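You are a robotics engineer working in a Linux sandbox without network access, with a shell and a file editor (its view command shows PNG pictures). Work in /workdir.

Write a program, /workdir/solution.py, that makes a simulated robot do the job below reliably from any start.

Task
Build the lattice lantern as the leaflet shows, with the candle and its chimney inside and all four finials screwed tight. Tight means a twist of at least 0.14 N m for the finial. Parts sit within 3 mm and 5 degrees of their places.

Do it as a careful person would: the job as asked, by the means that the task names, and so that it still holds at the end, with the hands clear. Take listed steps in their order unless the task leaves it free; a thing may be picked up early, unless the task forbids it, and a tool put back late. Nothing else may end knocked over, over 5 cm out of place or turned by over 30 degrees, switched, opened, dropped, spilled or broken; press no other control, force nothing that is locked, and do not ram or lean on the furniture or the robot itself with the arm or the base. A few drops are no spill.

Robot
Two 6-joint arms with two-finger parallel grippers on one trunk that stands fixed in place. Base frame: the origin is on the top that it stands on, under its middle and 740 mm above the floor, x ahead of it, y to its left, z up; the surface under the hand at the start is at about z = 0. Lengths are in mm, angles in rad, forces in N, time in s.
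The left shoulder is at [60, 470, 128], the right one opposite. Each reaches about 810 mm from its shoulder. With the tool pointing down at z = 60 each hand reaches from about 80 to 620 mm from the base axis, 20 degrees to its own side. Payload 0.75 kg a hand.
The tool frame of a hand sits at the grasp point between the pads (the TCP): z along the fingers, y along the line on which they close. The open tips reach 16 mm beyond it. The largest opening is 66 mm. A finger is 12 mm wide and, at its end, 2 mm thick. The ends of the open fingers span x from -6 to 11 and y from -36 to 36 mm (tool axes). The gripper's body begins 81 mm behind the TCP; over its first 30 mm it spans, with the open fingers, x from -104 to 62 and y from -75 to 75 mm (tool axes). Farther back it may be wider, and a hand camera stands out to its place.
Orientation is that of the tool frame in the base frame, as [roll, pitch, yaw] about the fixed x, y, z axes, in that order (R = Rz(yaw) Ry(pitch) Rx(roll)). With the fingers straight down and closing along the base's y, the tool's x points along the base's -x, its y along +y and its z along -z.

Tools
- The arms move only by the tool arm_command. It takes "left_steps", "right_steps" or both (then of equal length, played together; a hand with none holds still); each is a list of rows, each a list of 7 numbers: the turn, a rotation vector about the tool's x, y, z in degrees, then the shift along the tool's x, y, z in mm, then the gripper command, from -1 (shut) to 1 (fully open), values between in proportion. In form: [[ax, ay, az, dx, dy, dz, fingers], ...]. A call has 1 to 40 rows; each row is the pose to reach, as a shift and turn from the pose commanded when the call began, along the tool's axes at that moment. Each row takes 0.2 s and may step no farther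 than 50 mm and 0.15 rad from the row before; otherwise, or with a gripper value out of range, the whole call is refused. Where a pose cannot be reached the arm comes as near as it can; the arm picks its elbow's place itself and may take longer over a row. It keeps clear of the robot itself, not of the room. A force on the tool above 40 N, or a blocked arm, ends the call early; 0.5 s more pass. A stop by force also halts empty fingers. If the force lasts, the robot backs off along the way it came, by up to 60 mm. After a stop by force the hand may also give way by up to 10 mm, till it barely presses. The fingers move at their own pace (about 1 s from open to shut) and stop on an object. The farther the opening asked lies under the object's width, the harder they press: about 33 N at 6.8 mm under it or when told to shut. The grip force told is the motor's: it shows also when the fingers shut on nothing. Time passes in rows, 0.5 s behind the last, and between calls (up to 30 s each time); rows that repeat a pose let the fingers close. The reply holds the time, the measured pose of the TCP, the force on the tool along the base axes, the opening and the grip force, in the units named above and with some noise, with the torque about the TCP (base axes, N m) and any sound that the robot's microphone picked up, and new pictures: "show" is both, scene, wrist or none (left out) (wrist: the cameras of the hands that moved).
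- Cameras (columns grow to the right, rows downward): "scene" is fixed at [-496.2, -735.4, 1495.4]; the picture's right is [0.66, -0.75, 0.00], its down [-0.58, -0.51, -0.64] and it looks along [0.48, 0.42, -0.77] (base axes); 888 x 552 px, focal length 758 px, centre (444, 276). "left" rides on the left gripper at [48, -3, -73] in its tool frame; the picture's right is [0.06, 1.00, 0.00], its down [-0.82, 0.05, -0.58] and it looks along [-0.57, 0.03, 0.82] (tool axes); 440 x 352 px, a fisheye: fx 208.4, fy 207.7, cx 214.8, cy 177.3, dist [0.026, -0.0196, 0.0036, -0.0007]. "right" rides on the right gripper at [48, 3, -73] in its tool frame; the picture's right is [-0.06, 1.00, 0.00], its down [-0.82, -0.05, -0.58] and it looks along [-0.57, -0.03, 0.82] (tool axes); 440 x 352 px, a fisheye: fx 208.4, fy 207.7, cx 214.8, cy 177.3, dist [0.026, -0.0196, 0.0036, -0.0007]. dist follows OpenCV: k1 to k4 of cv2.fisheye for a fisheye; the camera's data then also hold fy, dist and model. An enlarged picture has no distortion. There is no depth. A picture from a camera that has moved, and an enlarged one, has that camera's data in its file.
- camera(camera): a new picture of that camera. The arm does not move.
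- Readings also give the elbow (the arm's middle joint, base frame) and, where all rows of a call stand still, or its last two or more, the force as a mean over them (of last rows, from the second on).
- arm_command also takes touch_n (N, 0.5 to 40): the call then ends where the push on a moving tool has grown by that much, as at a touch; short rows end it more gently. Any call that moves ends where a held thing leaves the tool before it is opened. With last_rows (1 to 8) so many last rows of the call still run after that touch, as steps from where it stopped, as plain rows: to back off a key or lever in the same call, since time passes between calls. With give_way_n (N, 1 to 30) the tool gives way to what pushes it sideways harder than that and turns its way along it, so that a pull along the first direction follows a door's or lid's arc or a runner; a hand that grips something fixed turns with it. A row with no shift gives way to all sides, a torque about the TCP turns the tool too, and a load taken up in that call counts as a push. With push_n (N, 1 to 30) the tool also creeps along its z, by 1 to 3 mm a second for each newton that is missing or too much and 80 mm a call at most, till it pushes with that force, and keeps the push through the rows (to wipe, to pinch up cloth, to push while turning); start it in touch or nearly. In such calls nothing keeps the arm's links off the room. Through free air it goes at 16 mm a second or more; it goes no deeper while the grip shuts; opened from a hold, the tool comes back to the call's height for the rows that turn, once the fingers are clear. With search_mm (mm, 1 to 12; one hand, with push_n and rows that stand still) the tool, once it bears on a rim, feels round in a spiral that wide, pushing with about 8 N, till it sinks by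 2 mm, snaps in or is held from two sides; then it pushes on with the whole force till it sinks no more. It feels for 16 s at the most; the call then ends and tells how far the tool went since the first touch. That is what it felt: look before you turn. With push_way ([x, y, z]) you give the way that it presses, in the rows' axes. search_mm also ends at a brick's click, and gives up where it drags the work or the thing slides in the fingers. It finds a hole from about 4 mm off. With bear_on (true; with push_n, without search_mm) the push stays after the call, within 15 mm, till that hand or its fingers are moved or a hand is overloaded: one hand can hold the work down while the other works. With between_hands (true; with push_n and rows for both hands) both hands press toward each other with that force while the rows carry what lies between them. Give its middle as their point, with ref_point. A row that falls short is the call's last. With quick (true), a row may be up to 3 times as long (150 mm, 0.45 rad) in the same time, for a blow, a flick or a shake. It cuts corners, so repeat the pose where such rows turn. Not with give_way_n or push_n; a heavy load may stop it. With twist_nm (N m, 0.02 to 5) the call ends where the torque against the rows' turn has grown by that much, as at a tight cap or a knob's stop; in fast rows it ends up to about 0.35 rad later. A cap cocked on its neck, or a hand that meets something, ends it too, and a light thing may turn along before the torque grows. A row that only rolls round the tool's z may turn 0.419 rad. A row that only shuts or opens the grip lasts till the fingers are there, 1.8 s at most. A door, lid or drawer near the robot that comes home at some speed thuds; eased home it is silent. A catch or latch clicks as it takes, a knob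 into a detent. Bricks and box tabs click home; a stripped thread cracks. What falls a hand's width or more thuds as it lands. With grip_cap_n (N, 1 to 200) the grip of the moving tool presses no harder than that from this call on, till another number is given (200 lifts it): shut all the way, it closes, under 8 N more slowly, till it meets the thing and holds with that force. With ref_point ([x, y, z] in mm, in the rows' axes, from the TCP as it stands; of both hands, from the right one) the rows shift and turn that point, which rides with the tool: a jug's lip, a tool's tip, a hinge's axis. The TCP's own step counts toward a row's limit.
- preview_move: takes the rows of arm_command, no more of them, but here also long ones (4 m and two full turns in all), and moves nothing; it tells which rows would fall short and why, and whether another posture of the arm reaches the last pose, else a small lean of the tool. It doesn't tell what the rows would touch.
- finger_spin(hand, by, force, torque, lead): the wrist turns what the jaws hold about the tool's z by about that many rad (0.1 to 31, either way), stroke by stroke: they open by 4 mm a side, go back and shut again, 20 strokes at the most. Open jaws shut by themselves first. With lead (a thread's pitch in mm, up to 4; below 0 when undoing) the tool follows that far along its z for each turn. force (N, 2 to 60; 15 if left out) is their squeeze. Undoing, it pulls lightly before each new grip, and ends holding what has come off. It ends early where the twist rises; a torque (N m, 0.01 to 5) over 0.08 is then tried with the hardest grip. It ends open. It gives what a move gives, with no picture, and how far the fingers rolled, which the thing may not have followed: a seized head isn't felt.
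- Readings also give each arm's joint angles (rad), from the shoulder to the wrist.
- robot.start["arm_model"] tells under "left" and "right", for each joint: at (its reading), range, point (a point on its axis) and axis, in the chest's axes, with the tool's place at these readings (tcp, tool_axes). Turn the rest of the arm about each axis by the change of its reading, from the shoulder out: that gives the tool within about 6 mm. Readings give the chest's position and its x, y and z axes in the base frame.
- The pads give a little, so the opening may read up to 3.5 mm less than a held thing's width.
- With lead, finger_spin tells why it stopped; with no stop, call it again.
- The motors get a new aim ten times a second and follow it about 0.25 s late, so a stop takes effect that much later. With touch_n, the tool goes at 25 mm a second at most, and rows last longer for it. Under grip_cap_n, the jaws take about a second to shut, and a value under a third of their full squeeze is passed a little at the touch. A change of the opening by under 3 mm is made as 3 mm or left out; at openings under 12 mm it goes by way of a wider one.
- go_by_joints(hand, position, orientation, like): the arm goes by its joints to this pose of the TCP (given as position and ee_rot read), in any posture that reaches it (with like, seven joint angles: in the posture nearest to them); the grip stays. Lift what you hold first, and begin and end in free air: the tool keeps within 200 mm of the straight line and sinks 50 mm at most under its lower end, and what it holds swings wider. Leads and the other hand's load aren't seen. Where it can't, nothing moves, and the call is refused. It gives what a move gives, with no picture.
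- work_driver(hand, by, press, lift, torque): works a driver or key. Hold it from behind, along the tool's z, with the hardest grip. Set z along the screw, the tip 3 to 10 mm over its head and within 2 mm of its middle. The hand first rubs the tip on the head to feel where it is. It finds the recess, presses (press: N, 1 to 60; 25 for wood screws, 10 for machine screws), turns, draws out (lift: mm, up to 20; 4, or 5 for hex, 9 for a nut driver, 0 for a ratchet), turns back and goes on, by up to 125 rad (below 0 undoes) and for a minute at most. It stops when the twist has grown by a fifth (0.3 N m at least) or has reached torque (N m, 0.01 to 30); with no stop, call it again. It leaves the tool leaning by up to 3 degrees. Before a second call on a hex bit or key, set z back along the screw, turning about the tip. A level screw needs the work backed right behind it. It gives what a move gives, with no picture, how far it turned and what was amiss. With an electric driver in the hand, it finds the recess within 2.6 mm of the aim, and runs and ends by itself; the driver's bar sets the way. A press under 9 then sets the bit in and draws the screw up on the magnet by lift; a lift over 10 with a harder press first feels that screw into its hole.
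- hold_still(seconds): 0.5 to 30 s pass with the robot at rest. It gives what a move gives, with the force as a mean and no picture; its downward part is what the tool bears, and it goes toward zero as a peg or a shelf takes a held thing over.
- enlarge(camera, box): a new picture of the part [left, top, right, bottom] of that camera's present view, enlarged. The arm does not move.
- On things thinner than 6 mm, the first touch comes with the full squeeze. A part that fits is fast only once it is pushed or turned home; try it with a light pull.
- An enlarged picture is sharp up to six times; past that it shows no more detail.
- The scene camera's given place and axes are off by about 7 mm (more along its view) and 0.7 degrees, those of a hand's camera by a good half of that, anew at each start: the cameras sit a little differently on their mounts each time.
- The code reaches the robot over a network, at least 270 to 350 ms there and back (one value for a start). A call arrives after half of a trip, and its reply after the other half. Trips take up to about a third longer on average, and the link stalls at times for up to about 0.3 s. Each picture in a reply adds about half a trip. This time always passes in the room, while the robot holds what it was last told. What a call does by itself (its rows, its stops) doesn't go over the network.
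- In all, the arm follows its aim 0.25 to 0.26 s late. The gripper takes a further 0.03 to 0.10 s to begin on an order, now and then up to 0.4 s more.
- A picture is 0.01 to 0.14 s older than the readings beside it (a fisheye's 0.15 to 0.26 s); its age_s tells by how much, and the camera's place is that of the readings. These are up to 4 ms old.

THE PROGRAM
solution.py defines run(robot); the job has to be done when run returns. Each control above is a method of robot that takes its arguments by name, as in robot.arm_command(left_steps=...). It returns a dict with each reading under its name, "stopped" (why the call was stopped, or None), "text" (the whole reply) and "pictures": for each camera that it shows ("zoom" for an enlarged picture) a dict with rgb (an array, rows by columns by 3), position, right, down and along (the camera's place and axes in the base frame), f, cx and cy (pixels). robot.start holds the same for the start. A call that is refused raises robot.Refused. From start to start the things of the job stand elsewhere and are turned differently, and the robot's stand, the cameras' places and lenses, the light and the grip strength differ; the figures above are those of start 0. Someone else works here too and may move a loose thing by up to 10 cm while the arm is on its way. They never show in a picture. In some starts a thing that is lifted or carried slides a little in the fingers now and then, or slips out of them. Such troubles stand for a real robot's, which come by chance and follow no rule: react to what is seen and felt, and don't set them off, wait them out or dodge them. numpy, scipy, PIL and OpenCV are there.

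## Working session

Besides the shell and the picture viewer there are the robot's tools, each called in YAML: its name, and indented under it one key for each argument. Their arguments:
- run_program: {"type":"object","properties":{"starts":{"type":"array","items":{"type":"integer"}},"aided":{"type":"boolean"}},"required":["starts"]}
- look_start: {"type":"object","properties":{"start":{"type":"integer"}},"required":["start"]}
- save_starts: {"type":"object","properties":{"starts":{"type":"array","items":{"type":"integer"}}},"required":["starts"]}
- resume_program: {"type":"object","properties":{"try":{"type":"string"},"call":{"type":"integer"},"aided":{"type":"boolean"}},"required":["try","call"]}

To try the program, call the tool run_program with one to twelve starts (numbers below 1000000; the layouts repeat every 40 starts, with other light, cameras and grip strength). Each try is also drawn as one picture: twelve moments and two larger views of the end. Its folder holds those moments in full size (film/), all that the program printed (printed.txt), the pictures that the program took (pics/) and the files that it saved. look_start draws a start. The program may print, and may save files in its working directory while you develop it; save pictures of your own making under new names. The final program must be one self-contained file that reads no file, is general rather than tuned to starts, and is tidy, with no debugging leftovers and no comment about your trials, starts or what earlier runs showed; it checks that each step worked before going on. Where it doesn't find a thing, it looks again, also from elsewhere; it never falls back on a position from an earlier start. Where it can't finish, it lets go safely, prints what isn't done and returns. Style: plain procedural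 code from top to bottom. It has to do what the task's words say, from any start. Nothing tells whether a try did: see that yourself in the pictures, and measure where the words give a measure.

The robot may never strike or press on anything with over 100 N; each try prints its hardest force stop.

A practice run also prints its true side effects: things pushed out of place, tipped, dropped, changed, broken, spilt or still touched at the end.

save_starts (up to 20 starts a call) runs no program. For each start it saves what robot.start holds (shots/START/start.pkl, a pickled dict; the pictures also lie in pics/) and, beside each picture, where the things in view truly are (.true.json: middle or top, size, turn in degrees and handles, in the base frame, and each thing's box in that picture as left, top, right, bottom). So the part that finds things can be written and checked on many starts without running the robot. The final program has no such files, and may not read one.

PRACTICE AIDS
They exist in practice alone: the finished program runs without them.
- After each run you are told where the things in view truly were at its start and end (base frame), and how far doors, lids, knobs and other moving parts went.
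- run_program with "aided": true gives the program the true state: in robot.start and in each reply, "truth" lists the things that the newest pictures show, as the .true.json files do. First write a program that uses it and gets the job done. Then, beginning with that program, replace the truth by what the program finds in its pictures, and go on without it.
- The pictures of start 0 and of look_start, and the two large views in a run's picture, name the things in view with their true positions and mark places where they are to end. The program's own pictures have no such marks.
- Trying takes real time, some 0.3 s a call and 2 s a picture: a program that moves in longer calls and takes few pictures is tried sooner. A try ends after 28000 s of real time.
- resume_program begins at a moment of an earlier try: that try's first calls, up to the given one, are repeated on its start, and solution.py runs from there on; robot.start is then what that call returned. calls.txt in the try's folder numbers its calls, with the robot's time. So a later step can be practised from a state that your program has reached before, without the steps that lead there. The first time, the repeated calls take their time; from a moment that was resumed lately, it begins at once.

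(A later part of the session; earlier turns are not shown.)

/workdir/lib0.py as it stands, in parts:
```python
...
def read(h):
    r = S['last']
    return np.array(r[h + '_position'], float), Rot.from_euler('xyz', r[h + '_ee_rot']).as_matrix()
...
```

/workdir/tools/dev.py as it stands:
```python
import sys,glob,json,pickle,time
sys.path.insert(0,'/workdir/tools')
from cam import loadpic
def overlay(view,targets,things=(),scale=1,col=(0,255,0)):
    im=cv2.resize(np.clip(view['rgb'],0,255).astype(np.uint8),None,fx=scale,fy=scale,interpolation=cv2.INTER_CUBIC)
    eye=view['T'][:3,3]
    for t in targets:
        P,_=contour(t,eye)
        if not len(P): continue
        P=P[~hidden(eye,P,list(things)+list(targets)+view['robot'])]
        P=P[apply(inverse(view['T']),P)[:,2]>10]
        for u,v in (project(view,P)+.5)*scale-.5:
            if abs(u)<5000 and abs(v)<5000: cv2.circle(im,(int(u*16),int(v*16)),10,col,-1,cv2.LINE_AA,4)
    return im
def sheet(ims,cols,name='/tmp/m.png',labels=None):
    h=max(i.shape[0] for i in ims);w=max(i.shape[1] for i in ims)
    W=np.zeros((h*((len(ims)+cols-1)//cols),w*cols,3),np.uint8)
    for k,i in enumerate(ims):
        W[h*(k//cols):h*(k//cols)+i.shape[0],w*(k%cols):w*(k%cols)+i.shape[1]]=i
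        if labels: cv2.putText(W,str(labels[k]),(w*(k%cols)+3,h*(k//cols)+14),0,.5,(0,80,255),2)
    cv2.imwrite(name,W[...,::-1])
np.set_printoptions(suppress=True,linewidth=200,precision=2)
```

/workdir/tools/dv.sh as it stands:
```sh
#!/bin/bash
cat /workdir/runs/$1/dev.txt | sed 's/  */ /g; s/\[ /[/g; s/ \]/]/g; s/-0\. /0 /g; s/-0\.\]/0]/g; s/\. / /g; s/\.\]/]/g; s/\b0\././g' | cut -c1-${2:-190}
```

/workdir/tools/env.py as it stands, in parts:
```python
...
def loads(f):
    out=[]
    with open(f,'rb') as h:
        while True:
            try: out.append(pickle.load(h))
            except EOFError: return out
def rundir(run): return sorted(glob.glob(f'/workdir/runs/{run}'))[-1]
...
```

run_program:
  starts: [0,1,3,5,8,9,14,20]

```text
start 0: the program ran to its end; ended at 2966 s after 1284 calls; force stops 0; side effects: none; picture: runs/025_start0/film.png
truly, at the start (base frame, mm): grooved post middle [430.0, 325.0, 75.0], turned -90.0 degrees; lattice panel middle [290.0, 295.0, 71.0], turned 0.0 degrees; grooved post middle [430.0, 270.0, 75.0], turned -90.0 degrees; lattice panel middle [290.0, 250.0, 71.0], turned 0.0 degrees; grooved post middle [430.0, 215.0, 75.0], turned -90.0 degrees; lattice panel middle [290.0, 205.0, 71.0], turned 0.0 degrees; grooved post middle [430.0, 160.0, 75.0], turned -90.0 degrees; lattice panel middle [290.0, 160.0, 71.0], turned 0.0 degrees; candle cup middle [270.0, -140.0, 21.0], turned -90.0 degrees; pillar candle middle [150.0, -125.0, 16.0], turned 91.0 degrees; chimney middle [234.0, -261.0, 65.0], turned 144.0 degrees; top frame middle [410.0, -170.0, 18.0], turned -90.0 degrees; copper hood middle [310.0, -376.0, 36.0], turned -123.0 degrees; finial middle [370.0, 170.0, 21.0], turned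 -135.0 degrees; finial middle [179.0, 178.0, 9.0], turned -130.0 degrees; finial middle [342.0, -263.0, 21.0], turned -29.0 degrees
truly, at the end (base frame, mm): grooved post middle [321.0, -53.0, 90.0], turned -92.0 degrees; lattice panel middle [220.0, 7.0, 93.0], turned 86.0 degrees; grooved post middle [217.0, -45.0, 90.0], turned -92.0 degrees; lattice panel middle [277.0, 54.0, 93.0], turned -4.0 degrees; grooved post middle [328.0, 51.0, 90.0], turned -95.0 degrees; lattice panel middle [324.0, -1.0, 93.0], turned 86.0 degrees; grooved post middle [224.0, 59.0, 90.0], turned -3.0 degrees; lattice panel middle [269.0, -49.0, 93.0], turned -4.0 degrees; candle cup middle [273.0, 2.0, 43.0], turned -33.0 degrees; pillar candle middle [273.0, 3.0, 68.0], turned -13.0 degrees; chimney middle [272.0, 2.0, 91.0], turned -41.0 degrees; top frame middle [272.0, 3.0, 159.0], turned -94.0 degrees; copper hood middle [273.0, 3.0, 184.0], turned 86.0 degrees; finial middle [225.0, 59.0, 180.0], turned 77.0 degrees; finial middle [328.0, 51.0, 180.0], turned -113.0 degrees; finial middle [321.0, -53.0, 180.0], turned 130.0 degrees
Trying again: the fingers missed the finial.
ALL DONE

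start 1: the program ran to its end; ended at 3422 s after 1588 calls; force stops 0; side effects: none; picture: runs/025_start1/film.png
truly, at the start (base frame, mm): grooved post middle [380.0, 325.0, 75.0], turned -90.0 degrees; lattice panel middle [240.0, 295.0, 71.0], turned 0.0 degrees; grooved post middle [380.0, 270.0, 75.0], turned -90.0 degrees; lattice panel middle [240.0, 250.0, 71.0], turned 0.0 degrees; grooved post middle [380.0, 215.0, 75.0], turned -90.0 degrees; lattice panel middle [240.0, 205.0, 71.0], turned 0.0 degrees; grooved post middle [380.0, 160.0, 75.0], turned -90.0 degrees; lattice panel middle [240.0, 160.0, 71.0], turned 0.0 degrees; candle cup middle [140.0, -270.0, 17.0], turned 108.0 degrees; pillar candle middle [101.0, 5.0, 16.0], turned -90.0 degrees; chimney middle [199.0, -455.0, 26.0], turned 177.0 degrees; top frame middle [401.0, -168.0, 18.0], turned -19.0 degrees; copper hood middle [159.0, -149.0, 38.0], turned -71.0 degrees; finial middle [148.0, 133.0, 13.0], turned 169.0 degrees; finial middle [473.0, 170.0, 9.0], turned 60.0 degrees; finial middle [161.0, 79.0, 21.0], turned 133.0 degrees
truly, at the end (base frame, mm): grooved post middle [323.0, -51.0, 90.0], turned -96.0 degrees; lattice panel middle [271.0, -45.0, 93.0], turned 174.0 degrees; grooved post middle [219.0, -40.0, 90.0], turned -96.0 degrees; lattice panel middle [225.0, 11.0, 93.0], turned -96.0 degrees; grooved post middle [334.0, 53.0, 90.0], turned -8.0 degrees; lattice panel middle [282.0, 59.0, 93.0], turned -6.0 degrees; grooved post middle [231.0, 64.0, 90.0], turned 85.0 degrees; lattice panel middle [328.0, 1.0, 93.0], turned 84.0 degrees; chimney middle [199.0, -455.0, 26.0], turned 177.0 degrees; top frame middle [277.0, 6.0, 159.0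], turned -96.0 degrees; copper hood middle [278.0, 7.0, 184.0], turned -6.0 degrees; finial middle [231.0, 64.0, 180.0], turned -75.0 degrees; finial middle [334.0, 53.0, 180.0], turned 82.0 degrees; finial middle [220.0, -39.0, 180.0], turned -135.0 degrees; finial middle [323.0, -51.0, 180.0], turned 105.0 degrees
Trying again: stopped in row 36 (right hand): the arm was blocked (arm near the robot's body); the commanded pose is now the measured one.
Trying again: the right arm fell short.
Trying again: the right arm fell short.
Trying again: the right arm fell short.
Trying again: the right arm fell short.
Trying again: the right arm fell short.
Trying again: the right arm fell short.
Trying again: the right arm fell short.
Trying again: the finial does not go in.
FAILED [2]

start 3: the program ran to its end; ended at 2809 s after 1274 calls; force stops 0; side effects: none; picture: runs/025_start3/film.png
truly, at the start (base frame, mm): grooved post middle [380.0, 325.0, 75.0], turned -90.0 degrees; lattice panel middle [240.0, 295.0, 71.0], turned 0.0 degrees; grooved post middle [380.0, 270.0, 75.0], turned -90.0 degrees; lattice panel middle [240.0, 250.0, 71.0], turned 0.0 degrees; grooved post middle [380.0, 215.0, 75.0], turned -90.0 degrees; lattice panel middle [240.0, 205.0, 71.0], turned 0.0 degrees; grooved post middle [380.0, 160.0, 75.0], turned -90.0 degrees; lattice panel middle [240.0, 160.0, 71.0], turned 0.0 degrees; candle cup middle [170.0, -141.0, 21.0], turned 124.0 degrees; pillar candle middle [246.0, -158.0, 42.0], turned -104.0 degrees; chimney middle [241.0, -341.0, 65.0], turned 109.0 degrees; top frame middle [396.0, -176.0, 18.0], turned -172.0 degrees; copper hood middle [393.0, -340.0, 38.0], turned 112.0 degrees; finial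 middle [136.0, -8.0, 9.0], turned -170.0 degrees; finial middle [123.0, -271.0, 9.0], turned 176.0 degrees; finial middle [122.0, -319.0, 9.0], turned 15.0 degrees
truly, at the end (base frame, mm): grooved post middle [326.0, -50.0, 90.0], turned -90.0 degrees; lattice panel middle [274.0, -50.0, 93.0], turned -180.0 degrees; grooved post middle [221.0, -50.0, 90.0], turned -89.0 degrees; lattice panel middle [325.0, 2.0, 93.0], turned 90.0 degrees; grooved post middle [325.0, 54.0, 90.0], turned -90.0 degrees; lattice panel middle [221.0, 2.0, 93.0], turned 90.0 degrees; grooved post middle [221.0, 54.0, 90.0], turned 0.0 degrees; lattice panel middle [272.0, 54.0, 93.0], turned 180.0 degrees; candle cup middle [273.0, 2.0, 43.0], turned -87.0 degrees; pillar candle middle [273.0, 3.0, 68.0], turned -80.0 degrees; chimney middle [273.0, 3.0, 91.0], turned -60.0 degrees; top frame middle [273.0, 1.0, 159.0], turned 180.0 degrees; copper hood middle [274.0, 2.0, 184.0], turned 0.0 degrees; finial middle [325.0, 54.0, 180.0], turned -110.0 degrees; finial middle [221.0, -50.0, 180.0], turned -39.0 degrees; finial middle [325.0, -50.0, 180.0], turned -71.0 degrees
Trying again: the candle is not where it was.
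ALL DONE

start 5: the program ran to its end; ended at 5471 s after 2433 calls; force stops 0; side effects: ln hood is still touched; picture: runs/025_start5/film.png
truly, at the start (base frame, mm): grooved post middle [430.0, 275.0, 75.0], turned -90.0 degrees; lattice panel middle [290.0, 245.0, 71.0], turned 0.0 degrees; grooved post middle [430.0, 220.0, 75.0], turned -90.0 degrees; lattice panel middle [290.0, 200.0, 71.0], turned 0.0 degrees; grooved post middle [430.0, 165.0, 75.0], turned -90.0 degrees; lattice panel middle [290.0, 155.0, 71.0], turned 0.0 degrees; grooved post middle [430.0, 110.0, 75.0], turned -90.0 degrees; lattice panel middle [290.0, 110.0, 71.0], turned 0.0 degrees; candle cup middle [230.0, -166.0, 21.0], turned -113.0 degrees; pillar candle middle [238.0, -73.0, 42.0], turned -56.0 degrees; chimney middle [268.0, -283.0, 65.0], turned -91.0 degrees; top frame middle [448.0, -267.0, 18.0], turned 64.0 degrees; copper hood middle [395.0, -428.0, 35.0], turned -174.0 degrees; finial middle [237.0, 324.0, 21.0], turned 134.0 degrees; finial middle [190.0, -278.0, 12.0], turned -180.0 degrees; finial middle [186.0, -25.0, 9.0], turned 174.0 degrees
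truly, at the end (base frame, mm): grooved post middle [309.0, -53.0, 91.0], turned -92.0 degrees; lattice panel middle [257.0, -52.0, 93.0], turned -1.0 degrees; grooved post middle [205.0, -51.0, 91.0], turned -91.0 degrees; lattice panel middle [310.0, -1.0, 93.0], turned 89.0 degrees; grooved post middle [312.0, 51.0, 90.0], turned -91.0 degrees; lattice panel middle [206.0, 1.0, 93.0], turned 89.0 degrees; grooved post middle [208.0, 53.0, 90.0], turned 179.0 degrees; lattice panel middle [259.0, 52.0, 93.0], turned -1.0 degrees; candle cup middle [258.0, 1.0, 43.0], turned -91.0 degrees; pillar candle middle [258.0, 1.0, 68.0], turned -63.0 degrees; chimney middle [257.0, 1.0, 91.0], turned 91.0 degrees; top frame middle [258.0, 0.0, 159.0], turned 89.0 degrees; copper hood middle [324.0, -14.0, 198.0], turned -4.0 degrees; finial middle [312.0, 51.0, 180.0], turned -56.0 degrees; finial middle [208.0, 53.0, 180.0], turned -54.0 degrees; finial middle [174.0, -26.0, 9.0], turned 171.0 degrees
Trying again: stopped in row 6 (left hand): the held thing left the tool; the commanded pose is now the measured one.
Trying again: the fingers missed the finial.
Trying again: no hand can take the part as it lies.
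Trying again: no hand can take the part as it lies.
Trying again: no hand can take the part as it lies.
Trying again: no hand can take the part as it lies.
Trying again: no hand can take the part as it lies.
Trying again: no hand can take the part as it lies.
Trying again: no hand can take the part as it lies.
Trying again: no hand can take the part as it lies.
Trying again: no hand can take the part as it lies.
Trying again: no hand can take the part as it lies.
Trying again: no hand can take the part as it lies.
Trying again: no hand can take the part as it lies.
Trying again: no hand can take the part as it lies.
Trying again: no hand can take the part as it lies.
Trying again: no hand can take the part as it lies.
Trying again: the hood does not go in.
Trying again: the hood does not go in.
Trying again: the hood does not go in.
Trying again: the hood does not go in.
Trying again: the hood does not go in.
Trying again: the hood does not go in.
Trying again: the hood does not go in.
Trying again: the hood does not go in.
eat),TRIES)
         ~~~~~~~^^^^^^^^^^^^^^^^^^^^^^^^^^
  File "solution.py", line 1526, in persist
    raise Setback("it did not work in many tries")
<run_path>.Setback: it did not work in many tries

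start 8: the program ran to its end; ended at 519 s after 172 calls; force stops 0; side effects: none; picture: runs/025_start8/film.png
truly, at the start (base frame, mm): grooved post middle [430.0, 325.0, 75.0], turned -90.0 degrees; lattice panel middle [290.0, 295.0, 71.0], turned 0.0 degrees; grooved post middle [430.0, 270.0, 75.0], turned -90.0 degrees; lattice panel middle [290.0, 250.0, 71.0], turned 0.0 degrees; grooved post middle [430.0, 215.0, 75.0], turned -90.0 degrees; lattice panel middle [290.0, 205.0, 71.0], turned 0.0 degrees; grooved post middle [430.0, 160.0, 75.0], turned -90.0 degrees; lattice panel middle [290.0, 160.0, 71.0], turned 0.0 degrees; candle cup middle [199.0, -143.0, 19.0], turned -128.0 degrees; pillar candle middle [487.0, -279.0, 42.0], turned 55.0 degrees; chimney middle [231.0, -238.0, 65.0], turned -147.0 degrees; top frame middle [410.0, -170.0, 18.0], turned -90.0 degrees; copper hood middle [407.0, -382.0, 35.0], turned -110.0 degrees; finial middle [213.0, 270.0, 21.0], turned 128.0 degrees; finial middle [191.0, 130.0, 12.0], turned -163.0 degrees; finial middle [280.0, -98.0, 21.0], turned 163.0 degrees
truly, at the end (base frame, mm): grooved post middle [430.0, 325.0, 75.0], turned -90.0 degrees; lattice panel middle [290.0, 295.0, 71.0], turned 0.0 degrees; grooved post middle [430.0, 270.0, 75.0], turned -90.0 degrees; lattice panel middle [290.0, 250.0, 71.0], turned 0.0 degrees; grooved post middle [430.0, 215.0, 75.0], turned -90.0 degrees; lattice panel middle [290.0, 205.0, 71.0], turned 0.0 degrees; grooved post middle [430.0, 160.0, 75.0], turned -90.0 degrees; lattice panel middle [290.0, 160.0, 71.0], turned 0.0 degrees; candle cup middle [199.0, -143.0, 19.0], turned -128.0 degrees; pillar candle middle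 [487.0, -279.0, 42.0], turned 55.0 degrees; chimney middle [231.0, -238.0, 65.0], turned -147.0 degrees; top frame middle [410.0, -170.0, 18.0], turned -90.0 degrees; copper hood middle [407.0, -382.0, 35.0], turned -110.0 degrees; finial middle [213.0, 270.0, 21.0], turned 128.0 degrees; finial middle [191.0, 130.0, 12.0], turned -163.0 degrees; finial middle [280.0, -98.0, 21.0], turned 163.0 degrees
tock,3); checkpoint('stock')
    ~~~~~~~^^^^^^^^^^^^^^
  File "solution.py", line 1526, in persist
    raise Setback("it did not work in many tries")
<run_path>.Setback: it did not work in many tries

start 9: the program ran to its end; ended at 5033 s after 1868 calls; force stops 0; side effects: none; picture: runs/025_start9/film.png
truly, at the start (base frame, mm): grooved post middle [380.0, 325.0, 75.0], turned -90.0 degrees; lattice panel middle [240.0, 295.0, 71.0], turned 0.0 degrees; grooved post middle [380.0, 270.0, 75.0], turned -90.0 degrees; lattice panel middle [240.0, 250.0, 71.0], turned 0.0 degrees; grooved post middle [380.0, 215.0, 75.0], turned -90.0 degrees; lattice panel middle [240.0, 205.0, 71.0], turned 0.0 degrees; grooved post middle [380.0, 160.0, 75.0], turned -90.0 degrees; lattice panel middle [240.0, 160.0, 71.0], turned 0.0 degrees; candle cup middle [165.0, -201.0, 21.0], turned -152.0 degrees; pillar candle middle [254.0, -236.0, 42.0], turned -14.0 degrees; chimney middle [242.0, -315.0, 65.0], turned -70.0 degrees; top frame middle [405.0, -175.0, 18.0], turned -84.0 degrees; copper hood middle [359.0, -351.0, 38.0], turned 40.0 degrees; finial middle [129.0, -296.0, 9.0], turned 70.0 degrees; finial middle [140.0, 260.0, 12.0], turned -168.0 degrees; finial middle [161.0, -4.0, 21.0], turned 150.0 degrees
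truly, at the end (base frame, mm): grooved post middle [341.0, -62.0, 91.0], turned -87.0 degrees; lattice panel middle [240.0, 250.0, 64.0], turned 0.0 degrees; grooved post middle [237.0, -64.0, 91.0], turned -90.0 degrees; lattice panel middle [290.0, -63.0, 161.0], turned -179.0 degrees; grooved post middle [339.0, 43.0, 91.0], turned -89.0 degrees; lattice panel middle [240.0, 201.0, 71.0], turned 0.0 degrees; grooved post middle [234.0, 40.0, 91.0], turned 1.0 degrees; lattice panel middle [240.0, 160.0, 71.0], turned 0.0 degrees; candle cup middle [287.0, -11.0, 43.0], turned -131.0 degrees; pillar candle middle [264.0, -116.0, 42.0], turned 150.0 degrees; chimney middle [294.0, -11.0, 77.0], turned 156.0 degrees; top frame middle [405.0, -175.0, 18.0], turned -84.0 degrees; copper hood middle [359.0, -351.0, 38.0], turned 40.0 degrees; finial middle [230.0, 335.0, 21.0], turned 104.0 degrees; finial middle [129.0, -296.0, 9.0], turned 70.0 degrees; finial middle [137.0, 274.0, 9.0], turned 148.0 degrees
Trying again: no hand can take the part as it lies.
Trying again: no hand can take the part as it lies.
Trying again: no hand can take the part as it lies.
Trying again: no hand can take the part as it lies.
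Trying again: no hand can take the part as it lies.
Trying again: no hand can take the part as it lies.
Trying again: no hand can take the part as it lies.
Trying again: no hand can take the part as it lies.
Trying again: no hand can take the part as it lies.
Trying again: no hand can take the part as it lies.
Trying again: no hand can take the part as it lies.
Trying again: no hand can take the part as it lies.
Trying again: no hand can take the part as it lies.
Trying again: the chimney is not where it was.
Trying again: the panel does not go in.
Trying again: the panel is not where it was.
Trying again: the panel is not where it was.
Trying again: the fingers missed the panel.
Trying again: the panel is not where it was.
Trying again: the panel is not where it was.
Trying again: the panel is not where it was.
eat),TRIES)
         ~~~~~~~^^^^^^^^^^^^^^^^^^^^^^^^^^
  File "solution.py", line 1526, in persist
    raise Setback("it did not work in many tries")
<run_path>.Setback: it did not work in many tries

start 14: the program ran to its end; ended at 2465 s after 1073 calls; force stops 0; side effects: none; picture: runs/025_start14/film.png
truly, at the start (base frame, mm): grooved post middle [430.0, 275.0, 75.0], turned -90.0 degrees; lattice panel middle [290.0, 245.0, 71.0], turned 0.0 degrees; grooved post middle [430.0, 220.0, 75.0], turned -90.0 degrees; lattice panel middle [290.0, 200.0, 71.0], turned 0.0 degrees; grooved post middle [430.0, 165.0, 75.0], turned -90.0 degrees; lattice panel middle [290.0, 155.0, 71.0], turned 0.0 degrees; grooved post middle [430.0, 110.0, 75.0], turned -90.0 degrees; lattice panel middle [290.0, 110.0, 71.0], turned 0.0 degrees; candle cup middle [270.0, -190.0, 21.0], turned -90.0 degrees; pillar candle middle [229.0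, -254.0, 42.0], turned -69.0 degrees; chimney middle [232.0, -398.0, 65.0], turned 101.0 degrees; top frame middle [410.0, -220.0, 18.0], turned -90.0 degrees; copper hood middle [448.0, -357.0, 38.0], turned 57.0 degrees; finial middle [290.0, -258.0, 21.0], turned -48.0 degrees; finial middle [221.0, -81.0, 21.0], turned -147.0 degrees; finial middle [195.0, 74.0, 9.0], turned 138.0 degrees
truly, at the end (base frame, mm): grooved post middle [345.0, -56.0, 90.0], turned -91.0 degrees; lattice panel middle [345.0, -3.0, 93.0], turned 89.0 degrees; grooved post middle [240.0, -55.0, 90.0], turned -90.0 degrees; lattice panel middle [241.0, -3.0, 93.0], turned 89.0 degrees; grooved post middle [345.0, 48.0, 90.0], turned -90.0 degrees; lattice panel middle [292.0, -55.0, 93.0], turned 0.0 degrees; grooved post middle [241.0, 49.0, 90.0], turned 179.0 degrees; lattice panel middle [293.0, 48.0, 93.0], turned 179.0 degrees; candle cup middle [292.0, -3.0, 43.0], turned 98.0 degrees; pillar candle middle [292.0, -2.0, 68.0], turned -24.0 degrees; top frame middle [293.0, -3.0, 159.0], turned 89.0 degrees; copper hood middle [293.0, -3.0, 184.0], turned -90.0 degrees; finial middle [240.0, -55.0, 180.0], turned 66.0 degrees; finial middle [241.0, 49.0, 180.0], turned 131.0 degrees; finial middle [195.0, 74.0, 9.0], turned 138.0 degrees; finial middle [345.0, 48.0, 180.0], turned -18.0 degrees
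Trying again: stopped in row 6 (right hand): the held thing left the tool; the commanded pose is now the measured one.
Trying again: no hand can take the part as it lies.
Trying again: no hand can take the part as it lies.
Trying again: no hand can take the part as it lies.
Trying again: no hand can take the part as it lies.
Trying again: no hand can take the part as it lies.
Trying again: no hand can take the part as it lies.
Trying again: no hand can take the part as it lies.
Trying again: no hand can take the part as it lies.
FAILED [15]

start 20: the program ran to its end; ended at 3104 s after 1388 calls; force stops 0; side effects: none; picture: runs/025_start20/film.png
truly, at the start (base frame, mm): grooved post middle [380.0, 325.0, 75.0], turned -90.0 degrees; lattice panel middle [240.0, 295.0, 71.0], turned 0.0 degrees; grooved post middle [380.0, 270.0, 75.0], turned -90.0 degrees; lattice panel middle [240.0, 250.0, 71.0], turned 0.0 degrees; grooved post middle [380.0, 215.0, 75.0], turned -90.0 degrees; lattice panel middle [240.0, 205.0, 71.0], turned 0.0 degrees; grooved post middle [380.0, 160.0, 75.0], turned -90.0 degrees; lattice panel middle [240.0, 160.0, 71.0], turned 0.0 degrees; candle cup middle [165.0, -111.0, 21.0], turned 179.0 degrees; pillar candle middle [244.0, -98.0, 42.0], turned 175.0 degrees; chimney middle [227.0, -354.0, 65.0], turned 101.0 degrees; top frame middle [382.0, -199.0, 18.0], turned 54.0 degrees; copper hood middle [422.0, -375.0, 36.0], turned -69.0 degrees; finial middle [213.0, 85.0, 21.0], turned -133.0 degrees; finial middle [126.0, 260.0, 9.0], turned -144.0 degrees; finial middle [150.0, 136.0, 13.0], turned -167.0 degrees
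truly, at the end (base frame, mm): grooved post middle [334.0, -54.0, 90.0], turned -92.0 degrees; lattice panel middle [240.0, 295.0, 71.0], turned 0.0 degrees; grooved post middle [231.0, -51.0, 90.0], turned -92.0 degrees; lattice panel middle [284.0, 52.0, 93.0], turned 179.0 degrees; grooved post middle [336.0, 51.0, 90.0], turned -92.0 degrees; lattice panel middle [282.0, -52.0, 93.0], turned 178.0 degrees; grooved post middle [232.0, 53.0, 90.0], turned 89.0 degrees; lattice panel middle [335.0, -2.0, 93.0], turned 89.0 degrees; candle cup middle [283.0, 0.0, 43.0], turned -168.0 degrees; pillar candle middle [283.0, 0.0, 68.0], turned 95.0 degrees; chimney middle [284.0, 1.0, 91.0], turned -62.0 degrees; top frame middle [283.0, 0.0, 159.0], turned -1.0 degrees; copper hood middle [283.0, 0.0, 184.0], turned 89.0 degrees; finial middle [230.0, -51.0, 180.0], turned 17.0 degrees; finial middle [337.0, 51.0, 180.0], turned -94.0 degrees; finial middle [233.0, 53.0, 180.0], turned -67.0 degrees
Trying again: the fingers missed the panel.
Trying again: the fingers missed the panel.
Trying again: the fingers missed the panel.
Trying again: the fingers missed the panel.
Trying again: the fingers missed the panel.
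Trying again: the fingers missed the panel.
Trying again: the fingers missed the panel.
Trying again: the fingers missed the panel.
Trying again: the fingers missed the panel.
Trying again: the fingers missed the panel.
Trying again: the panel is not where it was.
FAILED [9]
```

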